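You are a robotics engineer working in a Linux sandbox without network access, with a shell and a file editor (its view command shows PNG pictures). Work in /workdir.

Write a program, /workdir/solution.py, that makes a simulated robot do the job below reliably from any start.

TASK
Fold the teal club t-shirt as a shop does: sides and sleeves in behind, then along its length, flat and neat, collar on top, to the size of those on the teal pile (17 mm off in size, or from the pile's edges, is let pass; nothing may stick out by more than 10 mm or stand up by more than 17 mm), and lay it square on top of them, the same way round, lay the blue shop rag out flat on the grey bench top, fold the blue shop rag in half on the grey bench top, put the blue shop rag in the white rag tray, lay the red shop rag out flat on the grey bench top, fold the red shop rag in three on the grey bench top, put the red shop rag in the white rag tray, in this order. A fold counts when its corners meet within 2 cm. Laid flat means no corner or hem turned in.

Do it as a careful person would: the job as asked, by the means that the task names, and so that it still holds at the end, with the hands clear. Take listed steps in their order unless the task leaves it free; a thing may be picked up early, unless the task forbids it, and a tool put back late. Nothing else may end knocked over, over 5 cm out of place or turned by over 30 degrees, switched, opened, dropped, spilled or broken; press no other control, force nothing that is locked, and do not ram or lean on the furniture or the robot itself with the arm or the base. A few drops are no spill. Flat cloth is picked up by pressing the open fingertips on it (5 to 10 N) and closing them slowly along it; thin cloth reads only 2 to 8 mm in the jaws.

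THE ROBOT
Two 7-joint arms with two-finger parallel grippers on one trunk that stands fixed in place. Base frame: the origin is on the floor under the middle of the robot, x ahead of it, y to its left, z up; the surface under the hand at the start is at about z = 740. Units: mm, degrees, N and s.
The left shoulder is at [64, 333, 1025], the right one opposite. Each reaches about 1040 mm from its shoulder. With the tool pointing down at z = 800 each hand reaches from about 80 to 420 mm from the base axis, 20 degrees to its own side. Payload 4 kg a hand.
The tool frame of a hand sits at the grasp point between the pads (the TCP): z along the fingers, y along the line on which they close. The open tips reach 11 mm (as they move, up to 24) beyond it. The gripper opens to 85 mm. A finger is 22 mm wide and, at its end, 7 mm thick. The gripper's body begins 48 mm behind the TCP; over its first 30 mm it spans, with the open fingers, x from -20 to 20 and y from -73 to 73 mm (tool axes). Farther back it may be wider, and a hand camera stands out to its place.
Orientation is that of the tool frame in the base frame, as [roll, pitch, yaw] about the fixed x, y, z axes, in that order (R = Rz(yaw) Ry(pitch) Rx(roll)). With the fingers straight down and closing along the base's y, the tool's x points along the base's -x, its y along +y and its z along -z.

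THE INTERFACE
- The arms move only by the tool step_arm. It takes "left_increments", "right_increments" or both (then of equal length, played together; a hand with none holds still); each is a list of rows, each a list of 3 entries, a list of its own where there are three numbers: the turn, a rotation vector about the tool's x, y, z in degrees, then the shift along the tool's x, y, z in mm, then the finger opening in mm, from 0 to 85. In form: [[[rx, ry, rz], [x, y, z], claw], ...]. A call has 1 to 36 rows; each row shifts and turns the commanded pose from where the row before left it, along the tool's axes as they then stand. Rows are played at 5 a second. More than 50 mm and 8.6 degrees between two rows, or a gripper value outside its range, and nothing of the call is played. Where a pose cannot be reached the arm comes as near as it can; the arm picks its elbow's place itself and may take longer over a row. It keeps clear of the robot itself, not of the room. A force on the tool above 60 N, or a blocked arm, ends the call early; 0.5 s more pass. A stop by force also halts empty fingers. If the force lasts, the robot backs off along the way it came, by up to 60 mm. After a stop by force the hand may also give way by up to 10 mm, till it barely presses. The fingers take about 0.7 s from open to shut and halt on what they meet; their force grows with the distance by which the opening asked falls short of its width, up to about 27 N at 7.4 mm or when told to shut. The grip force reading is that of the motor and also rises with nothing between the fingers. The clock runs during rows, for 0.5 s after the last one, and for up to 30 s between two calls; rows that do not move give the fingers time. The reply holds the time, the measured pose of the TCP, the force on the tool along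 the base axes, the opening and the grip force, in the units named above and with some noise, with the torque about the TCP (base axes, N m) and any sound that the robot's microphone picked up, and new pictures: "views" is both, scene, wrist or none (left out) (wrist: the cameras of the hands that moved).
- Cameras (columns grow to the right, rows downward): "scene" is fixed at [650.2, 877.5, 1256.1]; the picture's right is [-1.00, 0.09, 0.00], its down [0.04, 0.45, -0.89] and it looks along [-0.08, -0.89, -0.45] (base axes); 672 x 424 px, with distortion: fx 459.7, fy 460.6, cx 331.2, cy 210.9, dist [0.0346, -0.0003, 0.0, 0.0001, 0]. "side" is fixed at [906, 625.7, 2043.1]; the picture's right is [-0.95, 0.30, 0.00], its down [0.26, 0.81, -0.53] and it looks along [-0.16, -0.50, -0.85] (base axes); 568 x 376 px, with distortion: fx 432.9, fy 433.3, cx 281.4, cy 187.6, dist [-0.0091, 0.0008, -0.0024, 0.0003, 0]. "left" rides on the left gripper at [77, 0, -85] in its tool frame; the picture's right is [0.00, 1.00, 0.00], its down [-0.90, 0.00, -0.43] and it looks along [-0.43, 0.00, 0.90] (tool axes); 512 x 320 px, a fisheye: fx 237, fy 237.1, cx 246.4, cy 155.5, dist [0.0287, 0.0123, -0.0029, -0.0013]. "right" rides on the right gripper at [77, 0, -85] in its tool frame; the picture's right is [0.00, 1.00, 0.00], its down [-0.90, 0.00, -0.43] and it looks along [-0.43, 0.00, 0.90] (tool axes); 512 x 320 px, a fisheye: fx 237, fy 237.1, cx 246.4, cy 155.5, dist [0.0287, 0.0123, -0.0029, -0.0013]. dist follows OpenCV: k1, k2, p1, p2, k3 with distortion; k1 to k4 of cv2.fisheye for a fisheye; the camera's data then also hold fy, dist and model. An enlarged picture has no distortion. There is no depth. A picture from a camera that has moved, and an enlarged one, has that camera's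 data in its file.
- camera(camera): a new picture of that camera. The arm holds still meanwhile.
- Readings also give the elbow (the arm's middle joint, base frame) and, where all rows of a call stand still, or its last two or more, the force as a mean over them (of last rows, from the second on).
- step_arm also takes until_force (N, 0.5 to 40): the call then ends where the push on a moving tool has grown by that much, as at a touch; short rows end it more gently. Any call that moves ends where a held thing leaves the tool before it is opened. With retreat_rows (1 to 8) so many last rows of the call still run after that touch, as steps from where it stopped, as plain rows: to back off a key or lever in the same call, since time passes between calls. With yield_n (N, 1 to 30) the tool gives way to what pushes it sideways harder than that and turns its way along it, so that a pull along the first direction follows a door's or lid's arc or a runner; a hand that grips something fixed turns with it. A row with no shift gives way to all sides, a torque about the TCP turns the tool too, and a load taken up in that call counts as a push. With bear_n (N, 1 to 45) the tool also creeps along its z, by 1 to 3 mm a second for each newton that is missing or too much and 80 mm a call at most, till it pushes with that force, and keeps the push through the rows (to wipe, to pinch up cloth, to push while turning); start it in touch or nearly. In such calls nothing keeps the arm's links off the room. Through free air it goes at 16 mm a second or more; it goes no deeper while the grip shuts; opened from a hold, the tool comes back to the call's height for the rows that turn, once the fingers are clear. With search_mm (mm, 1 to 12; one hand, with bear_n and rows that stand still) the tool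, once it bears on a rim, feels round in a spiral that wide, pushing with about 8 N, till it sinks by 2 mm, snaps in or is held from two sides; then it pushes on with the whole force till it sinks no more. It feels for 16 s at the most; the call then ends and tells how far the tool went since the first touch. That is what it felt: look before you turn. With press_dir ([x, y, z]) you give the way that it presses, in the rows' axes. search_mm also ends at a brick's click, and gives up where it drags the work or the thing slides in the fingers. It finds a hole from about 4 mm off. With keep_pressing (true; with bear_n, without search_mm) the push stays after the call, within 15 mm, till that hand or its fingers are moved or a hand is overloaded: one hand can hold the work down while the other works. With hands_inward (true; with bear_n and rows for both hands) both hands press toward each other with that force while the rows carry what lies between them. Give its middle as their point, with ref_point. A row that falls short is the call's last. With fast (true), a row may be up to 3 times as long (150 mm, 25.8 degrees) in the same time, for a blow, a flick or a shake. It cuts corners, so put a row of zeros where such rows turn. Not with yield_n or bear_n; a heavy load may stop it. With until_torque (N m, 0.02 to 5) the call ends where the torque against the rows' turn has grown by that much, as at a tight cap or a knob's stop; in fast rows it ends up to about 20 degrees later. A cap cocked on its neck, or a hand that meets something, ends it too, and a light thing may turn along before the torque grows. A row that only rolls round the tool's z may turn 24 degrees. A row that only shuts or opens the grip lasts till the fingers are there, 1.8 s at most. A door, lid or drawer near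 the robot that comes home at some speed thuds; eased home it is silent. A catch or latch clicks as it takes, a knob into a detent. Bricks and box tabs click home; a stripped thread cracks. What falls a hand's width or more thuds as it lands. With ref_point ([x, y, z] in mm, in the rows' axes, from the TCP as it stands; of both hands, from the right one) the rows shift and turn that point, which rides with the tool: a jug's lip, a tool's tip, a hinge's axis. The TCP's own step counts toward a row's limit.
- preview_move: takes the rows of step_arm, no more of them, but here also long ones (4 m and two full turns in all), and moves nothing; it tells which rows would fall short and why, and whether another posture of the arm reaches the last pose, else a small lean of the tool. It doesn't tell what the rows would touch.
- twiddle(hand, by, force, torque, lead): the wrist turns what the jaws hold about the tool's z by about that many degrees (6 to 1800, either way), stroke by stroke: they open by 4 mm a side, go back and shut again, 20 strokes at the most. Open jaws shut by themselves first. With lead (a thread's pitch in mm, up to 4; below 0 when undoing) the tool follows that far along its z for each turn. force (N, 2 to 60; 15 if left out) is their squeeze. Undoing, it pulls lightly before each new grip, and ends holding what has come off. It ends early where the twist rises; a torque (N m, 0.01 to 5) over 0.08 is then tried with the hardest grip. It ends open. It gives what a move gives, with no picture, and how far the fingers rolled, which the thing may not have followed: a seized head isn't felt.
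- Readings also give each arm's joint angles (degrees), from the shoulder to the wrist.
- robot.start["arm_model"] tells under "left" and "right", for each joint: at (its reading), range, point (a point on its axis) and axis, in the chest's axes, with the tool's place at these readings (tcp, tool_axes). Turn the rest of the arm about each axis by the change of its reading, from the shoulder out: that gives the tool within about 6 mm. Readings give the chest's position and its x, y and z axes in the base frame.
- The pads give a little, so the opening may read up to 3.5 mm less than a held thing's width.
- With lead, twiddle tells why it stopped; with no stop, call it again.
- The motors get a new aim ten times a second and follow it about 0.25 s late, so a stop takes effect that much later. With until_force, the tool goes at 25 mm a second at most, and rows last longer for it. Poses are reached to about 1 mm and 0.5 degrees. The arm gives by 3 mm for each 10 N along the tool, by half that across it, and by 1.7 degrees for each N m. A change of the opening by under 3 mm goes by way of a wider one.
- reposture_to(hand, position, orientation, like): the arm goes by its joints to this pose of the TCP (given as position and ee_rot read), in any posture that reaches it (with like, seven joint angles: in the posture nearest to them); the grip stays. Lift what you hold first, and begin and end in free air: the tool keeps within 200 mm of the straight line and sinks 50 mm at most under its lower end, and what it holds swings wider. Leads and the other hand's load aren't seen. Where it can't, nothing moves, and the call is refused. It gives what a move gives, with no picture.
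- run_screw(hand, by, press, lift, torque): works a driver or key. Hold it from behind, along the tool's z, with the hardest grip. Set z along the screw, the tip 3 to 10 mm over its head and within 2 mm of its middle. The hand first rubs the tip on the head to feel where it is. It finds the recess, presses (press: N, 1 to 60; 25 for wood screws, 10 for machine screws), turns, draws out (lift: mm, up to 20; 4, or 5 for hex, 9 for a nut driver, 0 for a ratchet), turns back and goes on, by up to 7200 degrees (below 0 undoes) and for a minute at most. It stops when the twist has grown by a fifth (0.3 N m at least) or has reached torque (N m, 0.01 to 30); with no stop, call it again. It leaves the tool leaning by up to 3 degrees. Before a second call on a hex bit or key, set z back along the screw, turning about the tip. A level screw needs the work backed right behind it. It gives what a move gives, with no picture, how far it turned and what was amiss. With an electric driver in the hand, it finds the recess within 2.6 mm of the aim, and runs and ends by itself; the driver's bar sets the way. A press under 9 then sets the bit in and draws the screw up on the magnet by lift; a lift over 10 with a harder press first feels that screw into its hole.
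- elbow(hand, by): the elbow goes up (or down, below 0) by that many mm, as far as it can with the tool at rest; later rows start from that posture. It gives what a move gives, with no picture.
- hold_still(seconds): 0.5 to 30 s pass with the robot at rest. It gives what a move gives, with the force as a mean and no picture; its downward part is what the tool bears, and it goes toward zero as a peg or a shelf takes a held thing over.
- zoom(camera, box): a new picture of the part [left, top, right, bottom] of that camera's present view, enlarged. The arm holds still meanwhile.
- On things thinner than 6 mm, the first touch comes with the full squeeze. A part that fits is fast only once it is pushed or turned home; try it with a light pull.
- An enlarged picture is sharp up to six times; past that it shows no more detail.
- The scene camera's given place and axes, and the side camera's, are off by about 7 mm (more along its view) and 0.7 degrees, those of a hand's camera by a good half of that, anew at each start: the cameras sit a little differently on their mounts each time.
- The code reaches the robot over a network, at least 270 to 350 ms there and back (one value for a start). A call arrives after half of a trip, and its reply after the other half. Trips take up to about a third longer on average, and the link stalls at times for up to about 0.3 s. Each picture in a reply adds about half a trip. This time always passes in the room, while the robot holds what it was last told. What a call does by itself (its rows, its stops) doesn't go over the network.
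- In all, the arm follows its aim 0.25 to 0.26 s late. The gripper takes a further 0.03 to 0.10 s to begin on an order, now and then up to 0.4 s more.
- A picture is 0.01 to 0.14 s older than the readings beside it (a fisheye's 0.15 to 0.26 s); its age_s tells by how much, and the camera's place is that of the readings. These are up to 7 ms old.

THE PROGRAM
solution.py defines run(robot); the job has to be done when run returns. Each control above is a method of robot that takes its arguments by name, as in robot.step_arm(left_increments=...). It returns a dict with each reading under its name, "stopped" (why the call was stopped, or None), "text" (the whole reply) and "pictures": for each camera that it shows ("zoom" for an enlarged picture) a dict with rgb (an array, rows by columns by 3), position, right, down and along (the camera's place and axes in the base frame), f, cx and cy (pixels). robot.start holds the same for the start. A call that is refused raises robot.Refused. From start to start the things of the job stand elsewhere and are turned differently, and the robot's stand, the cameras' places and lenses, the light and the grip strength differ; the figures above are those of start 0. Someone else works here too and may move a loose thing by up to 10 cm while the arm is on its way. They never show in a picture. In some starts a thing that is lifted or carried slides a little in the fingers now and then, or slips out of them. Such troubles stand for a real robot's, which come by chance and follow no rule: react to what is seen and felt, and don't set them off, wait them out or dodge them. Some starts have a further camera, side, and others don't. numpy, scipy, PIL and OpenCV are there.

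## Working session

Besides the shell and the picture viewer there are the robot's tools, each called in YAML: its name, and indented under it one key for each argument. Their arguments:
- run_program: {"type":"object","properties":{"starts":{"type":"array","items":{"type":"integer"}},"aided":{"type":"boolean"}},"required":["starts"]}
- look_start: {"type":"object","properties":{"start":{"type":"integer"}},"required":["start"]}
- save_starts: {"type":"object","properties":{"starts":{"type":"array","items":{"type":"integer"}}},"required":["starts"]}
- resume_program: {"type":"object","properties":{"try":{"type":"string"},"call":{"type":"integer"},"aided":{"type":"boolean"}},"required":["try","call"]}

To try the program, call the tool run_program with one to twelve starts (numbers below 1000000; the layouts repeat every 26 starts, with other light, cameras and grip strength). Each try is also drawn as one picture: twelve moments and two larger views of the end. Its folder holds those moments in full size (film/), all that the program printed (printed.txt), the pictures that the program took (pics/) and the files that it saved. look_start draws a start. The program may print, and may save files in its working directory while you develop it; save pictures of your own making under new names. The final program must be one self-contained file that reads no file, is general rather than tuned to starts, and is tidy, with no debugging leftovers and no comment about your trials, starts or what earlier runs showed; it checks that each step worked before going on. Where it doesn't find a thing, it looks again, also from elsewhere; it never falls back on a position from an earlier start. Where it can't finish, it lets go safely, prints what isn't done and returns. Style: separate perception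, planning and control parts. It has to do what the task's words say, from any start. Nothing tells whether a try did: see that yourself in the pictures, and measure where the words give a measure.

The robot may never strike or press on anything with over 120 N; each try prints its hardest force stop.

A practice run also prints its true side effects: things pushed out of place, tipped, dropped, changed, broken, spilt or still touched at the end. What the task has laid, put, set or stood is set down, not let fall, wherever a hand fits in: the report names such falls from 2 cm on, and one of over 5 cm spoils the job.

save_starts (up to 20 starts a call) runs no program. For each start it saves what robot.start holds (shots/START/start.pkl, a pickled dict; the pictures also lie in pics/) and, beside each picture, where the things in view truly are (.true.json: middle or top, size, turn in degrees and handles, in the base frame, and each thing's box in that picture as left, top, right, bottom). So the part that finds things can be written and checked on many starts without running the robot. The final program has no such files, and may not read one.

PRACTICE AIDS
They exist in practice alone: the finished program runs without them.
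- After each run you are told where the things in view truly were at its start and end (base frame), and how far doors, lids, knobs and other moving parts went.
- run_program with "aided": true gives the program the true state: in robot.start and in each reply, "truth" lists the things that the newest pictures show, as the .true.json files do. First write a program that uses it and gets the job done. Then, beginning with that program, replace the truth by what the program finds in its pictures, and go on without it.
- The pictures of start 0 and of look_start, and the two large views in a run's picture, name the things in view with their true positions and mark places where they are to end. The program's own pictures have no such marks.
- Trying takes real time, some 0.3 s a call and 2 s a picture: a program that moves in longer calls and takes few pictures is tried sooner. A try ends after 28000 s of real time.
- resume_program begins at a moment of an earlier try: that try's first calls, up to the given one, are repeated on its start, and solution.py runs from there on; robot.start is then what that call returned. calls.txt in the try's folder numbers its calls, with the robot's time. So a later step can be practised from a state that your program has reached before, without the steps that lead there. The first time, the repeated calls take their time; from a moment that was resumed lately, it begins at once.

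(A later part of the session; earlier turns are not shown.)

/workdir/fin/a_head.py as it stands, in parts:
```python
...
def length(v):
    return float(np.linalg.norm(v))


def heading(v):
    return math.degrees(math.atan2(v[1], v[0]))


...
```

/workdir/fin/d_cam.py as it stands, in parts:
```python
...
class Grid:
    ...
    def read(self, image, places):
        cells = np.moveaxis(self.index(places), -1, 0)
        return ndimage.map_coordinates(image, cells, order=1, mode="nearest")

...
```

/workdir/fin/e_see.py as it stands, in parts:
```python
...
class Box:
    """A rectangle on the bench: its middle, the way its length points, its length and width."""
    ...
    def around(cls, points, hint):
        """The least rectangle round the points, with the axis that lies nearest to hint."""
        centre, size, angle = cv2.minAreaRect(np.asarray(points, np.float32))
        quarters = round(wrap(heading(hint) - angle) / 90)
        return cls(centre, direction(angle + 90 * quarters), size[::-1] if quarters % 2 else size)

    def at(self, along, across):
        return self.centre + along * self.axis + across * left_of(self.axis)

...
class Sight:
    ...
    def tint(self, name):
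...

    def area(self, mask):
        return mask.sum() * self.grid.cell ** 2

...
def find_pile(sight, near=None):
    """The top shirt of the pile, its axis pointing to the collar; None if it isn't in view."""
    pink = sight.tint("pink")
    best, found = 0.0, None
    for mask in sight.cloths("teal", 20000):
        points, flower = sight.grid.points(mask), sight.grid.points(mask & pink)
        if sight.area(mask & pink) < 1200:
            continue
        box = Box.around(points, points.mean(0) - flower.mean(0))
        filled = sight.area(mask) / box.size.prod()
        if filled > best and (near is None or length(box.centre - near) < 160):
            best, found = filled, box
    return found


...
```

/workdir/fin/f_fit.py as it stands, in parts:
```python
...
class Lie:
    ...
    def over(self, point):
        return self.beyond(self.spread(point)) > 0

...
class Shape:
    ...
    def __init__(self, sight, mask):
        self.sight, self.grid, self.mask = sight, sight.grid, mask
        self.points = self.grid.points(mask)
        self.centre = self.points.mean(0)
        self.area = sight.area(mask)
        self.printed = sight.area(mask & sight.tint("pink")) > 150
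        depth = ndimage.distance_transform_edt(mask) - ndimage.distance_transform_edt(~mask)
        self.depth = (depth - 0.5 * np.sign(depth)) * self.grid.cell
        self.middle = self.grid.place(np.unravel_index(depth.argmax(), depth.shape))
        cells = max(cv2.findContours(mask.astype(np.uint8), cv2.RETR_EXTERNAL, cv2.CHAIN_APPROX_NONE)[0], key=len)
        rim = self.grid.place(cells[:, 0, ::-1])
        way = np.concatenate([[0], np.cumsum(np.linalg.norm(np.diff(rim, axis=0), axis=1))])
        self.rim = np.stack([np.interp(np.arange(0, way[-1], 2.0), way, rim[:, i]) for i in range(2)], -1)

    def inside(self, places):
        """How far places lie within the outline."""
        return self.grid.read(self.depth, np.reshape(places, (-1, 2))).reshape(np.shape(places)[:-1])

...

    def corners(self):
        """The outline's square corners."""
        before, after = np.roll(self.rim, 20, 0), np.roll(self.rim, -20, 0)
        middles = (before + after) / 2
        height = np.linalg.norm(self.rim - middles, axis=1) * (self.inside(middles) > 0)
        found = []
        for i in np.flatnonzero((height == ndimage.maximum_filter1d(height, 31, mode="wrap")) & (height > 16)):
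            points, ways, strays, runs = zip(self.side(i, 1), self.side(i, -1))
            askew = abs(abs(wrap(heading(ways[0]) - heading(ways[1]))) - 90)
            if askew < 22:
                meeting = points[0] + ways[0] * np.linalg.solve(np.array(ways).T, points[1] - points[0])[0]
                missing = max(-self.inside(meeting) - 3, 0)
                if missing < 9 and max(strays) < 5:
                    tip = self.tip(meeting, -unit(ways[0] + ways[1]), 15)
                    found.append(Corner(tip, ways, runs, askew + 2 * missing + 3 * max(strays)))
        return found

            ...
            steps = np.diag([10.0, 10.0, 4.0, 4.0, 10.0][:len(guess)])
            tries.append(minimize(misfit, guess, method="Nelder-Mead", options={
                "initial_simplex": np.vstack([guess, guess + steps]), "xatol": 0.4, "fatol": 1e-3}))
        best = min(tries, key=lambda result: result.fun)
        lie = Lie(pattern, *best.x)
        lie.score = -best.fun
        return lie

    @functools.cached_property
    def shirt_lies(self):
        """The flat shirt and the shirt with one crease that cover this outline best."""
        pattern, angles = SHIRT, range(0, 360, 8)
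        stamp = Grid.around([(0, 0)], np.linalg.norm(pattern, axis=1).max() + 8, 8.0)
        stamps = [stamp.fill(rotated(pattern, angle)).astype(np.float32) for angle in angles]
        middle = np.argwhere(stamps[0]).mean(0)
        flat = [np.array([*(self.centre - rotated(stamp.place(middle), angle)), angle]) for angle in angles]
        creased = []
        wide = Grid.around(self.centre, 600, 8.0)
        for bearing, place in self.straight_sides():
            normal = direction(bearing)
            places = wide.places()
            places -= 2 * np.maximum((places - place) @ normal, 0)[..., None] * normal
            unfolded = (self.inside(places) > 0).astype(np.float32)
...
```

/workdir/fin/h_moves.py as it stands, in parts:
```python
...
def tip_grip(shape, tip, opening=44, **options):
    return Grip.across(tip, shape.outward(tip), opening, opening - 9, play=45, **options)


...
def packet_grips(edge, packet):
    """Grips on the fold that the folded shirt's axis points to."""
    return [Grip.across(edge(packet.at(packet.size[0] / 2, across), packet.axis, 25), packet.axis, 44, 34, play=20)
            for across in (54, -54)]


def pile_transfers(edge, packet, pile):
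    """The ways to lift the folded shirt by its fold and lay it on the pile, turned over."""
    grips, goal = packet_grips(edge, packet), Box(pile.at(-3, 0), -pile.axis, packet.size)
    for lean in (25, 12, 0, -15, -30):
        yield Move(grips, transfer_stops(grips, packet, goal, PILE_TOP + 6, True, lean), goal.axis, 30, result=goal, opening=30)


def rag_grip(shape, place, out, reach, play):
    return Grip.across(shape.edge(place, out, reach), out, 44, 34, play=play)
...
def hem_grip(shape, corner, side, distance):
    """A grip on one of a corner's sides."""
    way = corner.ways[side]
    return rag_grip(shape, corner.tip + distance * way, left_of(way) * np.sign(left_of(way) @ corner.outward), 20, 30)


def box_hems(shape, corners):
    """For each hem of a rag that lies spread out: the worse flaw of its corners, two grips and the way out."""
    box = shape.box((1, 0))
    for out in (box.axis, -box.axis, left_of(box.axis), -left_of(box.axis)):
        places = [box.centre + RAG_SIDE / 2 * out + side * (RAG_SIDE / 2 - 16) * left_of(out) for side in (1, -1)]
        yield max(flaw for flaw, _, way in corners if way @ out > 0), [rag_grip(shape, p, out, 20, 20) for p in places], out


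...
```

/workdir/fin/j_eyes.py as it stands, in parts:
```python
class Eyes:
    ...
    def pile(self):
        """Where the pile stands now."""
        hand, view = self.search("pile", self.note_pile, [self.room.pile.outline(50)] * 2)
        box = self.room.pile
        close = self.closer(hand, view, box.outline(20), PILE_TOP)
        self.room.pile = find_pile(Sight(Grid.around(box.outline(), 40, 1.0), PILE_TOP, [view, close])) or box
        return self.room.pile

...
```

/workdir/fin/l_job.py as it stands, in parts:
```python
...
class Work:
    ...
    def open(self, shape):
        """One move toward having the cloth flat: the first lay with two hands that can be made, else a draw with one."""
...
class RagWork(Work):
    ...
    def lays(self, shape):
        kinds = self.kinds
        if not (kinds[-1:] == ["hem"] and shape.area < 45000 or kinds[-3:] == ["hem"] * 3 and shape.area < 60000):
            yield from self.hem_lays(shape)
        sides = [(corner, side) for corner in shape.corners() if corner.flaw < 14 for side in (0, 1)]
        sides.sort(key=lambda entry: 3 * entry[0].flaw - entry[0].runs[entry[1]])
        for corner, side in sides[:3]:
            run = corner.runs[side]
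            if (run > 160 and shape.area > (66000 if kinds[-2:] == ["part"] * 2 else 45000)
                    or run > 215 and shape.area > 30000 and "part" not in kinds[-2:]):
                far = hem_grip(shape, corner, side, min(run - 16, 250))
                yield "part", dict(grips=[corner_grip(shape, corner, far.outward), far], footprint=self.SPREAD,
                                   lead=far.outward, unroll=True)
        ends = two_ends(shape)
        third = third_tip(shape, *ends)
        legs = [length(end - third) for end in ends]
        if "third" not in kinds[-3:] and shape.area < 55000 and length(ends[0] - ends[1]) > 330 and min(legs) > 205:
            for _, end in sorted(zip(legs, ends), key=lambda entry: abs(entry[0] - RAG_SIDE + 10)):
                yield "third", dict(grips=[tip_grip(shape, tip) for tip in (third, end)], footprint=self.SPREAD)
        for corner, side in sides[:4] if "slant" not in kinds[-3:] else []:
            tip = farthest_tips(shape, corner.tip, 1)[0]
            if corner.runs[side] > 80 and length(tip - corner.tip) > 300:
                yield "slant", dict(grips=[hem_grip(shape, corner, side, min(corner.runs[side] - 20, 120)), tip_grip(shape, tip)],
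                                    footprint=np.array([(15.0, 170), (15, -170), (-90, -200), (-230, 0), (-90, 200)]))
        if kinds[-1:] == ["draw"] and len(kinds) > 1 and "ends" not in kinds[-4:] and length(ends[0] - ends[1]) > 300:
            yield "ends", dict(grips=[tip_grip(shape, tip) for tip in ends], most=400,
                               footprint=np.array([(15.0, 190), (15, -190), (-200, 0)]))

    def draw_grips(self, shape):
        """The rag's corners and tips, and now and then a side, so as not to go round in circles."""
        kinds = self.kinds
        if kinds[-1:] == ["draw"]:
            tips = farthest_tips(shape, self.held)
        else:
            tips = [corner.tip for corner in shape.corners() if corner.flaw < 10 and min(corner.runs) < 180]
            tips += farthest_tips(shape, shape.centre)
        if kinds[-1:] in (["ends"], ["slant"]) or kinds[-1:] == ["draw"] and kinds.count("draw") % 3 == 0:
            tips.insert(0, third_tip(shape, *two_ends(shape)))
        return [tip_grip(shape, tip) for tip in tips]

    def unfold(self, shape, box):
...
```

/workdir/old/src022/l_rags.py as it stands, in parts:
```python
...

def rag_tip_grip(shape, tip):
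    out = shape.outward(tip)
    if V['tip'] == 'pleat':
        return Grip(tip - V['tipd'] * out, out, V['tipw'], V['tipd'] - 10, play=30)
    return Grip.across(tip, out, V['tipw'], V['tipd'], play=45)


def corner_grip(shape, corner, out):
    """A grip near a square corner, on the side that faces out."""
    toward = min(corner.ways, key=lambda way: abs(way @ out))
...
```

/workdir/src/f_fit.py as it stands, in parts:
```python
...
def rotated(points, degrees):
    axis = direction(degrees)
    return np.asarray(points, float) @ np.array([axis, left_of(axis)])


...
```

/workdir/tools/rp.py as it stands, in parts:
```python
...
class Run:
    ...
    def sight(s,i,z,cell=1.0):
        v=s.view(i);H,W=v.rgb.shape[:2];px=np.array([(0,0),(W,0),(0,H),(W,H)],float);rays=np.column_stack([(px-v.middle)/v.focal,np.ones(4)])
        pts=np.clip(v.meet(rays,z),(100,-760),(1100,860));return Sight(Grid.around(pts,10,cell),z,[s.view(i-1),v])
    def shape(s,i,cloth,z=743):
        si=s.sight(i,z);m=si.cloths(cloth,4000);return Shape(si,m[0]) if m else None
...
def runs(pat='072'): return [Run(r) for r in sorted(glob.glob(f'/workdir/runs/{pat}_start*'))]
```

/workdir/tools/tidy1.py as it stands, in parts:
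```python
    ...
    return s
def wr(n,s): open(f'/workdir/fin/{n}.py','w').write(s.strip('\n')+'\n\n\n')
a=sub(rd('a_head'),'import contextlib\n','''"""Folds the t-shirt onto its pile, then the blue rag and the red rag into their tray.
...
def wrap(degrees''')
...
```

```bash
cd /workdir; cat fin/j_eyes.py fin/k_worker.py
```

```text
class Eyes:
    """Takes the hands' cameras to where they are needed and keeps the room up to date."""

    WHOLE = Grid((170, -760), (1010, 860), 3.0)
    SEARCH = [Box(centre, (1, 0), (380, 520)).outline()
              for centre in itertools.product((430, 760), (0, 400, -350))]

    def __init__(self, body):
        self.body, self.room = body, body.room
        self.mounts, self.colours, self.sample = {}, {}, None

    def view(self, hand, picture):
        return View(picture, self.mounts[hand], self.colours[hand])

    def survey(self):
        """Looks over the bench, calibrates the cameras and finds everything."""
        body, room, shots = self.body, self.room, []
        for x, ys, height, turn in ((480, (460, -330), 540, 0), (620, (290, -290), 480, 80), (660, (200, -200), 270, -50)):
            yaws = {h: 180 - turn * SIDE[h] for h in HANDS}
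            body.travel({h: body.arms[h].posed((x, y, BENCH + height), yaws[h], -10 * direction(yaws[h]), CAMERA_ON_TOOL)
                         for h, y in zip(HANDS, ys)}, dict.fromkeys(HANDS, 85))
            shots += [(h, body.picture(h)) for h in HANDS]
            if len(shots) == 2:
                rough = View(shots[1][1], bench_colour=bench_colour(View(shots[1][1])))
                room.right = bench_end(Sight(self.WHOLE, BENCH, [rough]), -1) + 15
        self.mounts = calibrate(shots)
        self.colours = {h: bench_colour(View(picture)) for h, picture in shots[2:4]}
        views = [self.view(*shot) for shot in shots]
        self.sample = views[0]
        room.left = bench_end(Sight(self.WHOLE, BENCH, views[:1]), 1)
        room.right = bench_end(Sight(self.WHOLE, BENCH, views[1:2]), -1)
        self.note_pile(views[0])
        self.note_tray(views[1])
        if not room.pile:
            self.search("pile", self.note_pile)
        if not room.tray:
            self.search("tray", self.note_tray)
        sight = Sight(self.WHOLE, BENCH + 3, views[:4])
        for cloth in CLOTHS:
            mask = self.patch(sight, cloth)
            if mask is not None:
                room.cloths[cloth] = Shape(sight, mask)

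    def glance(self, outline):
        """A view of as much of an outline as can be seen at once, and the hand that has it."""
        for hand, pose in camera_poses(self.body.arms, self.sample, outline)[:6]:
            try:
                self.body.travel({hand: pose}, dict.fromkeys(HANDS, 85))
            except Trouble:
                continue
            return hand, self.view(hand, self.body.picture(hand))
        raise Trouble("no camera can be brought there")

    def closer(self, hand, view, outline, z):
        """An enlarged view of an outline."""
        spots = view.project(outline, z)
        size = np.array(view.rgb.shape[1::-1]) - 1
        box = [*np.clip(spots.min(0) - 10, 0, size - 40), *np.clip(spots.max(0) + 10, 40, size)]
        return self.view(hand, self.body.enlarged(hand, box))

    def search(self, name, note, first=()):
        """Looks at these outlines, then all over the bench, till note finds the thing."""
        for outline in [*first, *self.SEARCH]:
            hand, view = self.glance(outline)
            if note(view):
                return hand, view
        raise Lost(f"the {name} is not to be found")

    def note_pile(self, view):
        known = self.room.pile
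        found = find_pile(Sight(self.WHOLE, PILE_TOP, [view]), known.centre if known else None)
        if found and view.sees(found.outline(5), PILE_TOP).all() and np.abs(found.size - PILE_SIZE).max() < 22:
            self.room.pile = found
            return True
        return False

    def note_tray(self, view):
        wall = view.meet(view.rays((400.0, self.room.right), BENCH), TRAY_RIM)[1]
        found = find_tray(Sight(self.WHOLE, TRAY_RIM, [view]), wall)
        if found and view.sees(found.outline(), TRAY_RIM).sum() >= 3:
            self.room.tray = found
            return True
        return False

    def pile(self):
        """Where the pile stands now."""
        hand, view = self.search("pile", self.note_pile, [self.room.pile.outline(50)] * 2)
        box = self.room.pile
        close = self.closer(hand, view, box.outline(20), PILE_TOP)
        self.room.pile = find_pile(Sight(Grid.around(box.outline(), 40, 1.0), PILE_TOP, [view, close])) or box
        return self.room.pile

    def tray(self):
        """Where the tray stands now."""
        self.search("tray", self.note_tray, [self.room.tray.outline(30)] * 2)
        return self.room.tray

    def patch(self, sight, cloth, with_pile=False):
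        places = sight.grid.places()
        without = (places[..., 1] > self.room.left + 60) | (places[..., 1] < self.room.right - 30)
        if cloth == "teal" and not with_pile:
            without |= sight.taken_by(self.room.pile, PILE_TOP)
        found = sight.cloths(cloth, 4000, without)
        return found[0] if found else None

    def look(self, cloth, expected=None, z=BENCH + 3, with_pile=False):
        """The shape of a cloth, from as many views as it takes to see all of it."""
        if expected is None and cloth in self.room.cloths:
            expected = self.room.cloths[cloth].rim
        areas = list(self.SEARCH) if expected is None else [Box.around(expected, (1, 0)).outline(25), *self.SEARCH]
        views, outline = [], None
        for _ in range(len(areas) + 2):
            if outline is None and not areas:
                break
            hand, view = self.glance(areas.pop(0) if outline is None else outline)
            views.append(view)
            sight = Sight(self.WHOLE, z, views)
            mask = self.patch(sight, cloth, with_pile)
            if mask is None:
                continue
            cut, points = sight.cut_off(mask), sight.grid.points(mask)
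            if len(cut) and len(views) < 4:
                outline = Box.around(cut, (1, 0)).outline(70)
                continue
            views.append(self.closer(hand, view, points, z))
            sight = Sight(Grid.around(points, 70, 1.0), z, views)
            mask = self.patch(sight, cloth, with_pile)
            if mask is not None:
                self.room.cloths[cloth] = Shape(sight, mask)
                return self.room.cloths[cloth]
        raise Lost(f"the {CLOTHS[cloth]} is not to be found")


# ======================================================================================
# Control: whole moves
# ======================================================================================

class Worker:
    """The moves that the job is made of. Each returns where the cloth should then lie."""

    def __init__(self, robot):
        self.room = Room()
        self.body = Body(robot, self.room)
        self.eyes = Eyes(self.body)
        self.fingers = Fingers(self.body)

    def report(self, text):
        print(f"{self.body.clock():5.0f} s  {text}")

    def holds(self, move):
        if move.finger_gap(self.room) < 4:
            return None
        return plan_holds(self.body.arms, self.body.resting(), self.room, move.grips, move.stops)

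    def cost(self, moves):
        """What the first of these moves that the arms allow would cost them; infinite if there is none."""
        return next((holds[0].cost + 60 * rank for rank, holds in enumerate(map(self.holds, moves)) if holds), math.inf)

    def take(self, name, moves):
        """Pinches the cloth for the first of these moves that the arms allow."""
        for move in moves:
            holds = self.holds(move)
            if holds:
                with contextlib.suppress(NoWay):
                    self.fingers.pinch(holds)
                    return holds, move
        raise NoWay(f"the hands cannot {name}")

    def move(self, name, moves):
        holds, move = self.take(name, moves)
        self.fingers.carry(holds, move.spanning(self.fingers.span()) if move.slack else move.stops, first=True)
        self.fingers.let_go(holds, move)
        return move.result

    def smooth(self, tip, outward):
        """Strokes a corner of a cloth outward."""
        grip = Grip(tip - 9 * outward, outward, 62, 0, play=20)
        holds = self.holds(Move([grip], [Stop(grip.spot, BENCH + 50)], outward, 0))
        if holds:
            self.fingers.smooth(holds[0], [(-31, opening) for opening in range(8, 63, 6)])

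    def pat(self, spots, floor):
        """Pats a cloth flat at these spots."""
        stops = [Stop(spot, floor + height) for spot in spots for height in (47, 6, 6, 47)]
        holds = self.holds(Move([Grip(spots[0], (0, 1), 2, 0, play=60, floor=floor + 45)], stops, (0, 1), 0))
        if holds:
            self.fingers.pat(holds[0], stops)

    def draw_out(self, cloth, shape, grips, hang, home, bearings):
        """Lifts a cloth by the first of these grips that a hand can take, and lays it down drawn out long."""
        footprint = cover_points(np.array([(0, 30), (0, -30), (-hang / 2, -110), (-hang, -80), (-hang, 80), (-hang / 2, 110)]))

        def bother(places, bearing):
            return 0.3 * np.linalg.norm(places - direction(bearing) * hang / 2 - home, axis=1)

        def moves():
            placings = list(itertools.islice(self.room.placings(cloth, footprint, bearings, bother), 8))
            for some in (placings[:4], placings[4:]):
                for grip, (end, bearing, _) in itertools.product(grips, some):
                    above = within_reach(end - direction(bearing) * (hang + 140))
                    stops = hang_stops([grip], shape.centre, hang + grip.floor - BENCH, above[None], 0)
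                    stops += lay_stops(end[None], bearing, length(end - above), 0)
                    yield Move([grip], stops, direction(bearing), 20, result=(end + rotated(footprint, bearing), end))

        return self.move(f"draw the {CLOTHS[cloth]} out", moves())

    def lay_out(self, cloth, shape, grips, footprint, home, lead=None, wanted=None, targets=None, span=None, most=None,
                unroll=False):
        """Lifts a cloth by two grips, draws it taut and lays it down with the grips ahead.

        The footprint is the cloth as it should lie behind the grips, which are span apart on it, or most
        at the most. lead is the way that the cloth must go, as it lies now, for the right face to come up,
        and wanted is the best bearing. targets, if given, are the only places and bearings to choose from.
        """
        hang, middle = -footprint[:, 0].min(), (footprint.min(0) + footprint.max(0)) / 2
        gap = grips[0].held - grips[1].held
        line, span, footprint = unit(gap), span or length(gap), cover_points(footprint)

        def turn_for(bearing):
            if lead is None:
                return wrap(bearing - heading(left_of(line)), 180)
            return wrap(bearing - heading(left_of(line) * np.sign(left_of(line) @ lead)))

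        def crosses(bearing):
            apart = [rotated(gap, turn)[1] for turn in np.linspace(0, turn_for(bearing), 9)]
            return min(apart) < -115 and max(apart) > 115

        def bother(places, bearing):
            behind = places - direction(bearing) * (hang + 20)
            askew = abs(wrap(bearing, 180)) * 0.8 if wanted is None else abs(wrap(bearing - wanted)) * 1.5
            return (0.3 * np.linalg.norm(places + rotated(middle, bearing) - home, axis=1) + askew
                    + 0.6 * np.linalg.norm(behind - within_reach(behind), axis=1)
                    + 0.6 * np.linalg.norm(places - np.clip(places, (300, -300), (680, 330)), axis=1)
                    + 4 * max(abs(turn_for(bearing)) - 100, 0) + 1000 * crosses(bearing))

        def planned(end, bearing, width):
            turn, way = turn_for(bearing), direction(bearing)
            above = within_reach(end - way * (hang + 70))
            apart = np.outer((0.5, -0.5), rotated(line, turn))
            slack = above + apart * min(span - 8, length(gap) + 30)
            stops = hang_stops(grips, shape.centre, hang + grips[0].floor - BENCH, slack, turn)
            stops += [Stop(above + apart * width, stops[-1].heights, turn)]
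            stops += lay_stops(end + apart * width, bearing, length(end - above), turn)
            return Move(grips, stops, [unit(way + side) for side in apart], 12 if unroll else 20, unroll, (end, bearing))

        if not self.holds(Move(grips, [Stop([grip.held for grip in grips], PILE_TOP + 60)], line, 0)):
            targets = []
        elif targets is None:
            targets = itertools.islice(self.room.placings(cloth, footprint, range(0, 360, 15), bother), 10)
        holds, move = self.take(f"lay the {CLOTHS[cloth]} out", (
            planned(end, bearing, span) for end, bearing, *_ in targets if abs(turn_for(bearing)) < 135 and not crosses(bearing)))
        end, bearing = move.result
        self.fingers.carry(holds, move.stops[:-3], first=True)
        move = planned(end, bearing, self.fingers.stretch(holds, most or span + 70) - 14)
        self.fingers.carry(holds, move.stops[-3:])
        self.fingers.let_go(holds, move)
        return end + rotated(footprint, bearing)
```

```bash
cd /workdir; cat fin/i_ctl.py
```

```text
# ======================================================================================
# Control: arms, fingers and cameras
# ======================================================================================

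class Body:
    """Moves the arms along poses, after checking the way against the joints and the room."""

    CALL_ROWS = 36
    CLEAR = BENCH + 150

    def __init__(self, robot, room):
        self.robot, self.room = robot, room
        chest = np.array(robot.start["chest position"], float)
        self.arms = {h: Arm(robot.start["arm_model"][h], chest) for h in HANDS}
        self.reply = dict(robot.start)
        self.opening = {h: min(85.0, self.width(h)) for h in HANDS}

    def resting(self):
        """The balls of each arm at its resting place."""
        return {h: self.arms[h].balls(self.posture(h, self.rest(h))) for h in HANDS}

    def note(self, reply):
        self.reply.update(reply)
        return reply

    def clock(self):
        return float(self.reply["t"])

    def joints(self, hand):
        return np.array(self.reply[hand + "_joint angles"], float)

    def pose(self, hand):
        return self.arms[hand].pose_of(np.array(self.reply[hand + "_position"], float),
                                       self.reply[hand + "_ee_rot"], self.joints(hand))

    def tip(self, hand):
        pose = self.pose(hand)
        return pose[:3] + tool_axes(pose) @ fingertips(self.width(hand))

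    def width(self, hand):
        return float(self.reply[hand + "_width"])

    def picture(self, hand):
        return self.note(self.robot.camera(camera=hand))["pictures"][hand]

    def enlarged(self, hand, box):
        return self.note(self.robot.zoom(camera=hand, box=[int(v) for v in box]))["pictures"]["zoom"]

    def passable(self, ways, twist=360.0):
        """Whether these ways can be gone; an arm that is too near to something may not come nearer."""
        now = {h: self.arms[h].balls(self.joints(h))[None] for h in HANDS}
        balls = dict(now)
        for hand, rows in in_step({h: self.pose(h) for h in ways}, ways, 55).items():
            traced = self.arms[hand].trace(self.joints(hand), rows, twist)
            if traced is None or self.room.arm_gap(traced[1]) < min(0, self.room.arm_gap(now[hand])) - 4:
                return False
            balls[hand] = traced[1]
        return arms_apart(*balls.values()) > min(0, arms_apart(*now.values())) - 4

    def swing_gap(self, steps):
        """The least gap that is left when the arms go by their joints, one after the other, to these postures."""
        joints, gaps = {h: self.joints(h) for h in HANDS}, [0.0]
        for hand, _, posture in steps:
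            balls, other = self.arms[hand].sweep(joints[hand], posture), self.arms[OTHER[hand]].balls(joints[OTHER[hand]])
            gaps += [self.room.arm_gap(balls) - min(0, self.room.arm_gap(balls[0])), balls[:, -1, 2].min() - BENCH - 85,
                     arms_apart(balls, other) - min(0, arms_apart(balls[0], other))]
            joints[hand] = posture
        return min(gaps)

    def swing(self, targets):
        """Brings the arms by their joints to poses and postures, if need be by way of their resting places."""
        ends, plans = {h: (h, *targets[h]) for h in HANDS}, []
        for across, counts in ((400.0, (0, 1, 2)), (170.0, (1, 2))):
            rests = {h: (h, self.rest(h, across=across), self.posture(h, self.rest(h, across=across))) for h in HANDS}
            plans += [[rests[h] for h in first] + [ends[h] for h in order]
                      for count in counts for first in itertools.permutations(HANDS, count) for order in (HANDS, HANDS[::-1])]
        for steps in plans:
            if self.swing_gap(steps) < -6:
                continue
            try:
                for hand, pose, posture in steps:
                    if np.abs(posture - self.joints(hand)).max() > 3:
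                        angles = Rotation.from_matrix(tool_axes(pose)).as_euler("xyz", degrees=True)
                        self.note(self.robot.reposture_to(hand=hand, position=pose[:3].tolist(),
                                                          orientation=angles.tolist(), like=posture.tolist()))
            except self.robot.Refused:
                continue
            if all(length(self.pose(h)[:3] - targets[h][0][:3]) < 20 for h in HANDS):
                return True
        return False

    def posture(self, hand, pose):
        """Joint angles for a pose that keep the arm clear of the room."""
        arm = self.arms[hand]
        for swivel in (0, 35, -35, 70, -70):
            joints = arm.natural(pose, swivel)
            if joints is not None and self.room.arm_gap(arm.balls(joints)) > 0:
                return joints
        raise NoWay("the arm finds no posture there")

    def play(self, rows, openings=None, **options):
        """Plays rows of poses; openings gives a hand one opening, or one for each row. Tells why it stopped early."""
        count = len(next(iter(rows.values())))
        claws = {h: np.broadcast_to((openings or {}).get(h, self.opening[h]), count) for h in rows}
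        for first in range(0, count, self.CALL_ROWS):
            calls = {}
            for h in rows:
                last, steps = self.pose(h) if first == 0 else rows[h][first - 1], []
                for pose, claw in list(zip(rows[h], claws[h]))[first:first + self.CALL_ROWS]:
                    axes = tool_axes(last)
                    turn = np.degrees(turn_vector(axes.T @ tool_axes(pose)))
                    steps.append([turn.round(3).tolist(), (axes.T @ (pose[:3] - last[:3])).round(3).tolist(),
                                  round(float(claw), 2)])
                    last = pose
                calls[h + "_increments"] = steps
                self.opening[h] = steps[-1][2]
            try:
                stopped = self.note(self.robot.step_arm(**calls, **options))["stopped"]
            except self.robot.Refused as refusal:
                stopped = str(refusal) or "a move was refused"
            if stopped:
                return stopped
        return None

    def follow(self, ways, pace=45.0, openings=None, **options):
        """Goes through the poses on straight lines."""
        return self.play(in_step({h: self.pose(h) for h in ways}, ways, pace), openings, **options)

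    def go(self, ways, pace=45.0, openings=None, within=12.0):
        """Follows ways, and checks that their end was reached."""
        stopped = self.follow(ways, pace, openings)
        if stopped or any(length(self.pose(h)[:3] - ways[h][-1][:3]) > within for h in ways):
            raise Trouble(stopped or "an arm fell short")

    def above(self, hand, pose):
        """A pose over this one, clear of everything on the bench."""
        return pose if pose[2] >= self.CLEAR else self.arms[hand].posed((*pose[:2], self.CLEAR), pose[3], pose[4:])

    def aside(self, hand, poses, by):
        """A hand's pose drawn back toward its resting place and away from the other hand."""
        pose = poses[hand]
        way = self.rest(hand)[:2] - pose[:2]
        return shifted(pose, unit(unit(way) + 0.7 * unit(pose[:2] - poses[OTHER[hand]][:2])) * min(by, length(way) + 40))

    def rest(self, hand, yaw=None, across=400.0):
        """The hand's resting place, turned as nearly to a yaw as is easy."""
        place = (390.0, max(SIDE[hand] * across, self.room.right + 150), 1080.0)
        middle = self.arms[hand].mid_yaw(place)
        return self.arms[hand].posed(place, middle if yaw is None else np.clip(yaw, middle - 90, middle + 90))

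    def travel(self, goals, openings, then=None, postures=None, retry=True):
        """Brings the empty hands to goals, in postures from which they can go on through then.

        postures are known to allow that. A hand without a goal goes out of the way.
        """
        goals = {h: goals[h] if h in goals else self.rest(h, self.pose(h)[3]) for h in HANDS}
        highs = {h: self.above(h, goals[h]) for h in HANDS}
        rises = {h: [self.above(h, self.pose(h))] for h in HANDS}
        steps = len(next(iter(then.values()))) if then else 0
        onward = {h: [goals[h]] + (then or {}).get(h, [goals[h]] * steps) for h in HANDS}
        if self.passable({h: rises[h] + [highs[h]] + onward[h] for h in HANDS}, 100 if retry else 360):
            self.go({h: rises[h] + [highs[h], goals[h]] for h in HANDS}, openings=openings)
            return
        if any(self.pose(h)[2] < self.CLEAR - 5 for h in HANDS):
            self.follow(rises)
            parting = {h: [self.aside(h, {k: self.pose(k) for k in HANDS}, 130)] for h in HANDS}
            if arms_apart(*(self.arms[h].balls(self.joints(h)) for h in HANDS)) < 60 and self.passable(parting):
                self.follow(parting)
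        if self.swing_in(goals, highs, postures or {}, openings):
            return
        if not retry:
            raise NoWay("the hands cannot get there")
        self.withdraw()
        self.travel(goals, openings, then, postures, retry=False)

    def swing_in(self, goals, highs, postures, openings):
        """Swings the arms to waiting places and goes on to the goals, with both hands at once or one by one."""
        for spreads in sorted(itertools.product((0, 130, 260, 390), repeat=2), key=sum):
            targets, balls = {}, {}
            for hand, spread in zip(HANDS, spreads):
                start = goals[hand] if hand in postures else highs[hand]
                known = postures[hand] if hand in postures else self.posture(hand, start)
                wait = self.aside(hand, highs, spread)
                traced = self.arms[hand].trace(known, [*np.linspace(start, highs[hand], 4), *np.linspace(highs[hand], wait, 6)])
                if traced and self.room.arm_gap(traced[1]) > -6:
                    targets[hand], balls[hand] = (wait, traced[0]), traced[1]
            if len(targets) < 2:
                continue
            orders = [[HANDS]] * bool(arms_apart(*balls.values()) > -8)
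            orders += [[(a,), (b,)] for a, b in itertools.permutations(HANDS)
                       if min(arms_apart(balls[a], balls[b][-1]), arms_apart(balls[a][0], balls[b]) + 18) > 10]
            if orders and self.swing(targets):
                for hands in orders[0]:
                    self.go({h: [highs[h], goals[h]] for h in hands}, openings=openings)
                return True
        return False

    def withdraw(self):
        """Raises the elbows and takes the hands to their resting places on straight lines, as far as they can go."""
        for hand in 2 * HANDS:
            if np.abs(self.joints(hand)[[0, 2]]).max() > 100:
                with contextlib.suppress(self.robot.Refused):
                    self.note(self.robot.elbow(hand=hand, by=150))
            pose = self.pose(hand)
            way = {hand: [self.above(hand, pose), self.rest(hand, pose[3])]}
            if length(pose[:3] - way[hand][-1][:3]) > 40 and self.passable(way):
                self.follow(way)


class Fingers:
    """Pinches cloth, carries it and lets it go."""

    EMPTY = 0.6

    def __init__(self, body):
        self.body = body

    @staticmethod
    def ways(holds, stops):
        return {hold.hand: [hold.pose(stop) for stop in stops] for hold in holds}

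    def pinch(self, holds):
        """Takes the grips, in postures that allow the stops to come; a hand that gets nothing tries again, wider."""
        body = self.body
        body.travel({hold.hand: hold.pinch for hold in holds}, {hold.hand: hold.grip.opening for hold in holds},
                    {hold.hand: hold.way for hold in holds}, {hold.hand: hold.posture for hold in holds})
        self.shut(holds)
        missed = [hold.index for hold in holds if not hold.grip.least <= body.width(hold.hand) <= hold.grip.most]
        if missed and holds[0].grip.exact:
            raise Miss(missed)
        for wider in (8, 14):
            empty = [hold for hold in holds if body.width(hold.hand) < (hold.grip.least if wider == 8 else self.EMPTY)]
            if empty:
                again = {hold.hand: hold.pinch for hold in empty}
                body.follow({h: [shifted(body.pose(h), up=20)] for h in again})
                body.go({h: [shifted(pose, up=up) for up in (12, 12, 12, 0)] for h, pose in again.items()},
                        openings={hold.hand: hold.grip.opening + wider for hold in empty})
                self.shut(empty)
        self.check(holds)

    def shut(self, holds):
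        """Presses the open fingertips on the cloth and closes them along it."""
        body, sink = self.body, 5.0
        shares = np.array([1] * 4 + [*np.linspace(1, 0, 7)[1:], 0])
        for _ in range(3):
            rows, openings = {}, {}
            for hold in holds:
                pose, width = body.pose(hold.hand), body.width(hold.hand)
                slide = hold.grip.slide * width / hold.grip.opening
                rows[hold.hand] = [shifted(pose, (1 - share) * slide + (0.3 * (k % 2), 0), -sink * min(k + 1, 2) / 2)
                                   for k, share in enumerate(shares)]
                openings[hold.hand] = shares * max(width, 0) * (width > 8)
            if not body.play(rows, openings, bear_n=holds[0].grip.press):
                break
            shares, sink = shares[2:], 0.0

    def check(self, holds):
        if any(self.body.width(hold.hand) < self.EMPTY for hold in holds):
            raise Slip("the fingers are empty")

    def carry(self, holds, stops, first=False):
        """Takes the held cloth through stops; where the arms cannot lean as planned at the end, they stay upright."""
        body = self.body
        ways, paces = self.ways(holds, stops), [stop.pace for stop in stops]
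        if first:
            ways, paces = {h: [shifted(body.pose(h), up=16)] + way for h, way in ways.items()}, [16] + paces
        try:
            body.go(ways, paces, within=30)
        except Trouble:
            last = stops[-1]
            if not last.lean.any() or any(length(body.tip(hold.hand)[:2] - last.places[hold.index]) > 70 for hold in holds):
                raise
            body.go(self.ways(holds, [Stop(last.places, last.heights, last.turn, over=last.over)]), 15, within=30)
        finally:
            self.check(holds)

    def stretch(self, holds, most):
        """Draws the hands apart till the cloth is taut, and tells how far apart they then are."""
        body = self.body
        a, b = (body.tip(hold.hand)[:2] for hold in holds)
        apart = unit(a - b) * max(most - length(a - b), 10) / 2
        body.follow({hold.hand: [shifted(body.pose(hold.hand), sign * apart)] for hold, sign in zip(holds, (1, -1))},
                    pace=5, until_force=1.5)
        self.check(holds)
        return self.span()

    def span(self):
        return length((self.body.tip("left") - self.body.tip("right"))[:2])

    def let_go(self, holds, move):
        if move.unroll:
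            self.unroll(holds, move)
        else:
            self.stroke(holds, move)

    def stroke(self, holds, move):
        """Opens the fingers and strokes the edge of the cloth outward as they leave it."""
        body = self.body
        path = [(move.stroke * k / 3, move.rise * k / 3) for k in (0, 0, 1, 2, 3)] + [(move.stroke, 16), (move.stroke, 56)]
        body.play({hold.hand: [shifted(body.pose(hold.hand), out * way, up) for out, up in path]
                   for hold, way in zip(holds, move.ways)},
                  {hold.hand: max(move.opening, body.width(hold.hand) + 17) for hold in holds})

    def unroll(self, holds, move):
        """Sets the fingers down, draws the cloth back with the inner one till its edge lies flat, and forward again."""
        body = self.body
        rows, openings = {}, {}
        for hold, way in zip(holds, move.ways):
            pose, out = body.pose(hold.hand), rotated(hold.grip.outward, move.stops[-1].turn)
            jaws = unit(tool_axes(pose)[:2, 1])
            jaws *= np.sign(jaws @ out)
            back = -move.back * out
            path = [(np.array([0.3 * (k % 2), 0]), 0) for k in range(3)]
            path += [(back * k / 5, move.opening * k / 5) for k in range(1, 6)]
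            path += [(back + (move.stroke * way - back) * k / 5, move.opening) for k in range(6)]
            rows[hold.hand] = [shifted(pose, inner + jaws * opening / 2, -2) for inner, opening in path]
            openings[hold.hand] = np.array([opening for _, opening in path], float)
        if body.play(rows, openings, bear_n=5):
            body.play({h: [body.pose(h)] * 3 for h in rows}, dict.fromkeys(rows, move.opening))
        body.follow({h: [shifted(body.pose(h), up=45)] for h in rows})

    def smooth(self, hold, path):
        """Presses the fingertips along a path: places of the inner finger, outward from the grip's spot, and openings."""
        body, hand, grip, axes = self.body, hold.hand, hold.grip, tool_axes(hold.pinch)
        jaws = unit(axes[:2, 1]) * np.sign(axes[:2, 1] @ grip.outward)

        def pose(inner, opening, height):
            shift = axes @ (fingertips(grip.opening) - fingertips(opening))
            return shifted(hold.pinch, shift[:2] + jaws * (inner + opening / 2), shift[2] + height - Stance.HOVER)

        path = [path[0]] * 3 + [*path, path[-1]]
        body.travel({hand: pose(*path[0], 35)}, {hand: path[0][1]}, {hand: [pose(*path[0], 5)]}, {hand: hold.posture})
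        body.go({hand: [pose(*path[0], 5)]})
        body.play({hand: [shifted(pose(*step, 0), (0.3 * (k % 2), 0)) for k, step in enumerate(path)]},
                  {hand: [opening for _, opening in path]}, bear_n=4)
        body.follow({hand: [shifted(body.pose(hand), up=45)]})

    def pat(self, hold, stops):
        """Takes the shut fingers through stops."""
        self.body.travel({hold.hand: hold.pinch}, {hold.hand: 2}, {hold.hand: hold.way}, {hold.hand: hold.posture})
        self.body.go(self.ways([hold], stops), 48)

    def put_down(self):
        """Lowers whatever the hands still hold, over the middle of the bench if they can, and opens them."""
        body, room = self.body, self.body.room
        shut = [h for h in HANDS if body.opening[h] < 1]
        full = [h for h in shut if body.width(h) > self.EMPTY]
        if not shut:
            return
        tips = {h: body.tip(h) for h in shut}
        if full and max(tips[h][2] for h in full) > BENCH + 60:
            middle = np.mean([tips[h][:2] for h in full], axis=0)
            for share in (1, 0.5, 0):
                shift, ways = share * (np.clip(middle, (480, -60), (620, 160)) - middle), {}
                for h, tip in tips.items():
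                    place = tip[:2] + shift
                    near = min(box.distance(place) for box in (room.pile, room.tray)) < 50
                    low = (PILE_TOP + 15 if near else BENCH + 20) + 130 * (h not in full)
                    ways[h] = [body.arms[h].posed((*place, z), body.pose(h)[3], point=fingertips()) for z in (tip[2], low)]
                if body.passable(ways):
                    body.follow(ways)
                    break
        body.play({h: [shifted(body.pose(h), up=up) for up in (0, 0, 15, 45)] for h in shut}, dict.fromkeys(shut, 34))
```

```bash
cd /workdir; cp -r fin fin_b1; cat tools/t_p2.py; cat tools/t_s2.py; cat tools/rp.py; cat runs/072_start107/printed.txt
```

```text
from rp import *
ims=[]
for R in runs(sys.argv[1]):
    for l,i in R.hits('is on the pile'):
        j=[k for k in R.Z if k<i][-1]
        pile=find_pile(R.sight(j,PILE_TOP));sh=R.shape(i,'teal',PILE_TOP+12)
        if pile is None: print(R.name,'nopile');continue
        L=pile.local(sh.rim);print(R.name,l[:7],'pile',pile.size,'along',L[:,0].min().round(),L[:,0].max().round(),'across',L[:,1].min().round(),L[:,1].max().round(),'over',pile.overhang(sh.rim),sh.printed)
        g=Grid.around(pile.centre,170,1.0);im=R.top(i,g,PILE_TOP+12);draw(im,g,Box(pile.centre,pile.axis,(229,189)).outline(),(0,255,255))
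        ims.append((R.name+l[:7]+l[-14:],im))
mont(ims,'/workdir/out/p.png',340,340)
from rp import *
ims=[]
for R in runs(sys.argv[1]):
    for l,i in R.hits('sides folded'):
        sh=R.shape(i,'teal',BENCH+6);b=sh.box((1,0));b=b if b.size[0]>b.size[1] else sh.box((0,1))
        L=b.local(sh.rim);W=[]
        for a in np.linspace(-195,195,7):
            m=np.abs(L[:,0]-a)<15;W.append((L[m,1].min(),L[m,1].max()))
        print(R.name,l[:7],b.size,b.overhang(sh.rim),' '.join(f'{a:.0f}/{c:.0f}' for a,c in W))
        g=Grid.around(b.centre,240,1.0);im=R.top(i,g,BENCH+6);draw(im,g,b.outline(),(0,255,255))
        M=cv2.getRotationMatrix2D((240,240),90-heading(b.axis),1);im=cv2.warpAffine(im,M,(480,480))[120:360]
        ims.append((R.name+l[:7]+l[-14:],im))
mont(ims,'/workdir/out/p.png',400,200)
"""replay of looks from a run's saved pictures"""
import sys,re,glob,cv2,json,os,pickle,numpy as np
sys.path.insert(0,'/workdir');sys.path.insert(0,'/workdir/tools')
np.set_printoptions(precision=1,suppress=True,linewidth=170)
from solution import *
from at import calls,mont
def pic(f):
    d=json.load(open(f[:-4]+'.json'));d['rgb']=cv2.imread(f)[...,::-1].copy();return d
class Run:
    def __init__(s,r):
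        s.r=r;s.name=r.split('start')[1]
        s.P=sorted([f for f in glob.glob(r+'/pics/*.png') if not os.path.basename(f).startswith('000_')],key=lambda f:int(os.path.basename(f).split('_')[0]))
        s.C=[c for c in calls(r) if c[2] in('camera','zoom')];assert len(s.P)==len(s.C)
        s.kind=[os.path.basename(f)[:-4].split('_')[1] for f in s.P];c=f'/workdir/out/cal_{os.path.basename(r)}.pkl'
        if not os.path.exists(c):
            shots=[(s.kind[i],pic(s.P[i])) for i in range(6)]
            pickle.dump((calibrate(shots),{h:bench_colour(View(p)) for h,p in shots[2:4]}),open(c,'wb'))
        s.mounts,s.colours=pickle.load(open(c,'rb'));s.lines=[l.rstrip() for l in open(r+'/printed.txt') if l.strip() and l.split()[0].isdigit()]
        s.Z=[i for i,k in enumerate(s.kind) if k=='zoom']
    def view(s,i):
        h=s.kind[i] if s.kind[i]!='zoom' else s.kind[i-1];return View(pic(s.P[i]),s.mounts[h],s.colours[h])
    def zoom_at(s,t): return [i for i in s.Z if s.C[i-1][1]<=t+1.5][-1]
    def hits(s,pat): return [(l,s.zoom_at(float(l.split()[0]))) for l in s.lines if re.search(pat,l)]
    def sight(s,i,z,cell=1.0):
        v=s.view(i);H,W=v.rgb.shape[:2];px=np.array([(0,0),(W,0),(0,H),(W,H)],float);rays=np.column_stack([(px-v.middle)/v.focal,np.ones(4)])
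        pts=np.clip(v.meet(rays,z),(100,-760),(1100,860));return Sight(Grid.around(pts,10,cell),z,[s.view(i-1),v])
    def shape(s,i,cloth,z=743):
        si=s.sight(i,z);m=si.cloths(cloth,4000);return Shape(si,m[0]) if m else None
    def top(s,i,grid,z): return s.view(i).top(grid,z)[0][...,::-1].copy()
def draw(im,grid,P,col,closed=True): cv2.polylines(im,[np.round(grid.index(P)[:,::-1]*8).astype(np.int32)],closed,col,1,cv2.LINE_AA,3)
def runs(pat='072'): return [Run(r) for r in sorted(glob.glob(f'/workdir/runs/{pat}_start*'))]
  263 s  the t-shirt lies flat: 418 x 321 mm
  320 s  the t-shirt has its sides folded in: 426 x 165 mm
  365 s  the t-shirt is folded: 218 x 175 mm
  430 s  the t-shirt is on the pile: 225 x 195 mm
  882 s  the blue rag lies flat: 271 x 272 mm
  922 s  the blue rag is folded: 137 x 274 mm
  927 s  the hands cannot put the blue rag in the tray
 1107 s  the blue rag lies flat: 272 x 274 mm
 1134 s  the blue rag is folded: 137 x 276 mm
 1182 s  the blue rag is in the tray: 135 x 272 mm
 1296 s  the red rag lies flat: 271 x 271 mm
 1323 s  the red rag is folded: 94 x 278 mm
 1368 s  the red rag is in the tray: 95 x 274 mm
 1368 s  the red rag does not lie neatly in the tray
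 1405 s  the blue rag is in the tray: 134 x 274 mm
 1547 s  the red rag lies flat: 270 x 270 mm
 1580 s  the red rag is folded: 88 x 276 mm
 1605 s  the fingers did not get the fold
 1613 s  the red rag is folded: 88 x 275 mm
 1632 s  the fingers did not get the fold
 1638 s  the red rag is folded: 86 x 277 mm
 1663 s  the fingers did not get the fold
 1671 s  the red rag is folded: 86 x 278 mm
 1690 s  the fingers did not get the fold
 1698 s  the red rag is folded: 87 x 276 mm
 1723 s  the fingers did not get the fold
 1731 s  the red rag is folded: 87 x 277 mm
 1749 s  the fingers did not get the fold
 1756 s  the red rag is folded: 87 x 278 mm
 1756 s  the red rag cannot be picked up
 1826 s  the red rag lies flat: 270 x 270 mm
 1857 s  the red rag is folded: 92 x 274 mm
 1908 s  the red rag is in the tray: 93 x 273 mm
 1908 s  all is done
```

```bash
cd /workdir; cat > tools/ed1.py <<'EOF'
def sub(f,a,b,n=1):
    p='/workdir/fin/'+f;s=open(p).read();assert s.count(a)==n,(f,a,s.count(a));open(p,'w').write(s.replace(a,b))
# prints
sub('e_see.py','''    def area(self, mask):
        return mask.sum()''','''    def prints(self, mask):
        """Where a patch of teal shows a print: in pink, or washed out to white."""
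        bright, red, _ = np.moveaxis(self.colours, -1, 0)
        within = ndimage.distance_transform_edt(mask) * self.grid.cell > 12
        return mask & self.tint("pink") | within & (red > -0.12) & (bright > np.median(bright[mask]) + 0.45)

    def area(self, mask):
        return mask.sum()''')
sub('e_see.py','''        points, flower = sight.grid.points(mask), sight.grid.points(mask & pink)
        if sight.area(mask & pink) < 1200:
            continue
        box = Box.around(points, points.mean(0) - flower.mean(0))
''','''        flower = mask & pink if sight.area(mask & pink) > 1200 else sight.prints(mask)
        if sight.area(flower) < 1200:
            continue
        points = sight.grid.points(mask)
        box = Box.around(points, points.mean(0) - sight.grid.points(flower).mean(0))
''')
sub('f_fit.py','''        self.printed = sight.area(mask & sight.tint("pink")) > 150
''','')
sub('f_fit.py','''    def inside(self, places):
''','''    @functools.cached_property
    def printed(self):
        """Whether the print on the shirt's front shows, which is larger than the lettering on its back."""
        return self.sight.area(self.mask & self.sight.tint("pink")) > 150 or self.sight.area(self.sight.prints(self.mask)) > 3000

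    def inside(self, places):
''')
# pile skew
sub('h_moves.py','''    """The ways to lift the folded shirt by its fold and lay it on the pile, turned over."""
    grips, goal = packet_grips(edge, packet), Box(pile.at(-3, 0), -pile.axis, packet.size)
''','''    """The ways to lift the folded shirt by its fold and lay it on the pile, turned over.

    The hanging collar end lags behind the hands as they turn, so they turn a little farther.
    """
    axis, half = rotated(pile.axis, 0.9 + 0.017 * wrap(heading(pile.axis) - heading(packet.axis))), packet.size[0] / 2
    grips, goal = packet_grips(edge, packet), Box(pile.at(-3 - half, 0) + half * axis, -axis, packet.size)
''')
# rag tips
sub('h_moves.py','''def box_hems(shape, corners):''','''def rag_tip_grip(shape, tip):
    """A grip on a tip of a rag. A square corner is taken by one side, since a pinch across it leaves it crimped."""
    for corner in shape.corners:
        if length(corner.tip - tip) < 15:
            return hem_grip(shape, corner, int(np.argmax(corner.runs)), 14)
    return tip_grip(shape, tip)


def box_hems(shape, corners):''')
sub('f_fit.py','''    def corners(self):''','''    @functools.cached_property
    def corners(self):''')
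sub('f_fit.py','shape.corners()','shape.corners')
sub('l_job.py','shape.corners()','shape.corners',2)
sub('l_job.py','''grips=[tip_grip(shape, tip) for tip in (third, end)], footprint=self.SPREAD)''','''grips=[rag_tip_grip(shape, tip) for tip in (third, end)], footprint=self.SPREAD)''')
sub('l_job.py','''                yield "slant", dict(grips=[hem_grip(shape, corner, side, min(corner.runs[side] - 20, 120)), tip_grip(shape, tip)],
                                    footprint=np.array([(15.0, 170), (15, -170), (-90, -200), (-230, 0), (-90, 200)]))''','''                grips = [hem_grip(shape, corner, side, min(corner.runs[side] - 20, 120)), rag_tip_grip(shape, tip)]
                yield "slant", dict(grips=grips, footprint=np.array([(15.0, 170), (15, -170), (-90, -200), (-230, 0), (-90, 200)]))''')
sub('l_job.py','''dict(grips=[tip_grip(shape, tip) for tip in ends], most=400,''','''dict(grips=[rag_tip_grip(shape, tip) for tip in ends], most=400,''')
sub('l_job.py','''        return [tip_grip(shape, tip) for tip in tips]
''','''        return [rag_tip_grip(shape, tip) for tip in tips]
''')
EOF
python3 tools/ed1.py && bash tools/f.sh; cd tools; python3 t_q2.py 2>&1 | tail -3; cat t_q2.py; cat t_r2.py; (python3 t_q2.py 072_start107 440 890 blue /workdir/out/q107.png > /dev/null 2>&1; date)
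```

```text
    R=Run(glob.glob(f'/workdir/runs/{sys.argv[1]}')[0]);t0,t1=map(float,sys.argv[2:4]);cl=sys.argv[4];ims=[];H=300 if cl=="teal" else 190
                                     ~~~~~~~~^^^
IndexError: list index out of range
from rp import *
R=Run(glob.glob(f'/workdir/runs/{sys.argv[1]}')[0]);t0,t1=map(float,sys.argv[2:4]);cl=sys.argv[4];ims=[];H=300 if cl=="teal" else 190
for i in R.Z:
    if t0<=R.C[i][1]<=t1:
        sh=R.shape(i,cl)
        if sh is None: continue
        g=Grid.around(sh.centre,H,H/130);im=R.top(i,g,743);txt=f'{R.C[i][1]:.0f} a{sh.area/1000:.0f} {sh.centre[0]:.0f},{sh.centre[1]:.0f}'
        if cl=='teal':
            f,c=sh.shirt_lies;lie=c if c.score>f.score+0.035 else f;txt+=f' {f.score:.2f} {c.score:.2f} {"P"*int(sh.printed)}';draw(im,g,np.array([lie.at(p) for p in outline_points(SHIRT,10)]),(0,255,255))
        else:
            cs=spread_corners(sh);cv2.putText(im,' '.join(f'{c[0]:.0f}' for c in cs),(2,250),0,0.5,(0,255,255),1)
        ims.append((txt,im))
mont(ims,sys.argv[5],260,260,6)
from rp import *
ims=[]
for R in runs(sys.argv[1]):
    for l,i in R.hits(sys.argv[2]):
        cl='blue' if 'blue' in l else 'red';z=BENCH+5+4*('tray' in l)+5*('tray' in l and cl=='red')
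        sh=R.shape(i,cl,z)
        if sh is None: continue
        b=sh.box((1,0));b=b if b.size[0]<b.size[1] or 'flat' in l else sh.box((0,1))
        g=Grid.around(b.centre,200,0.8);im=R.top(i,g,z)
        M=cv2.getRotationMatrix2D((250,250),-heading(b.axis),1);im=cv2.warpAffine(im,M,(500,500))
        im=im[55:445,55:445] if 'flat' in l else im[145:355,55:445]
        im=np.clip(im*(115/np.median(im.max(-1)[im.shape[0]//2-30:im.shape[0]//2+30,100:300]))*1.3,0,255).astype(np.uint8)
        extra=' '.join(f'{c[0]:.0f}' for c in spread_corners(sh)) if 'flat' in l else f'{b.overhang(sh.rim).max():.0f} {sh.inside(b.outline()).min():.0f}'
        ims.append((R.name+l[:7]+l[-13:-3]+' '+extra,im))
mont(ims,sys.argv[3],390,390 if 'flat' in sys.argv[2] else 210);print(len(ims))
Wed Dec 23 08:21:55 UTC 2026
```

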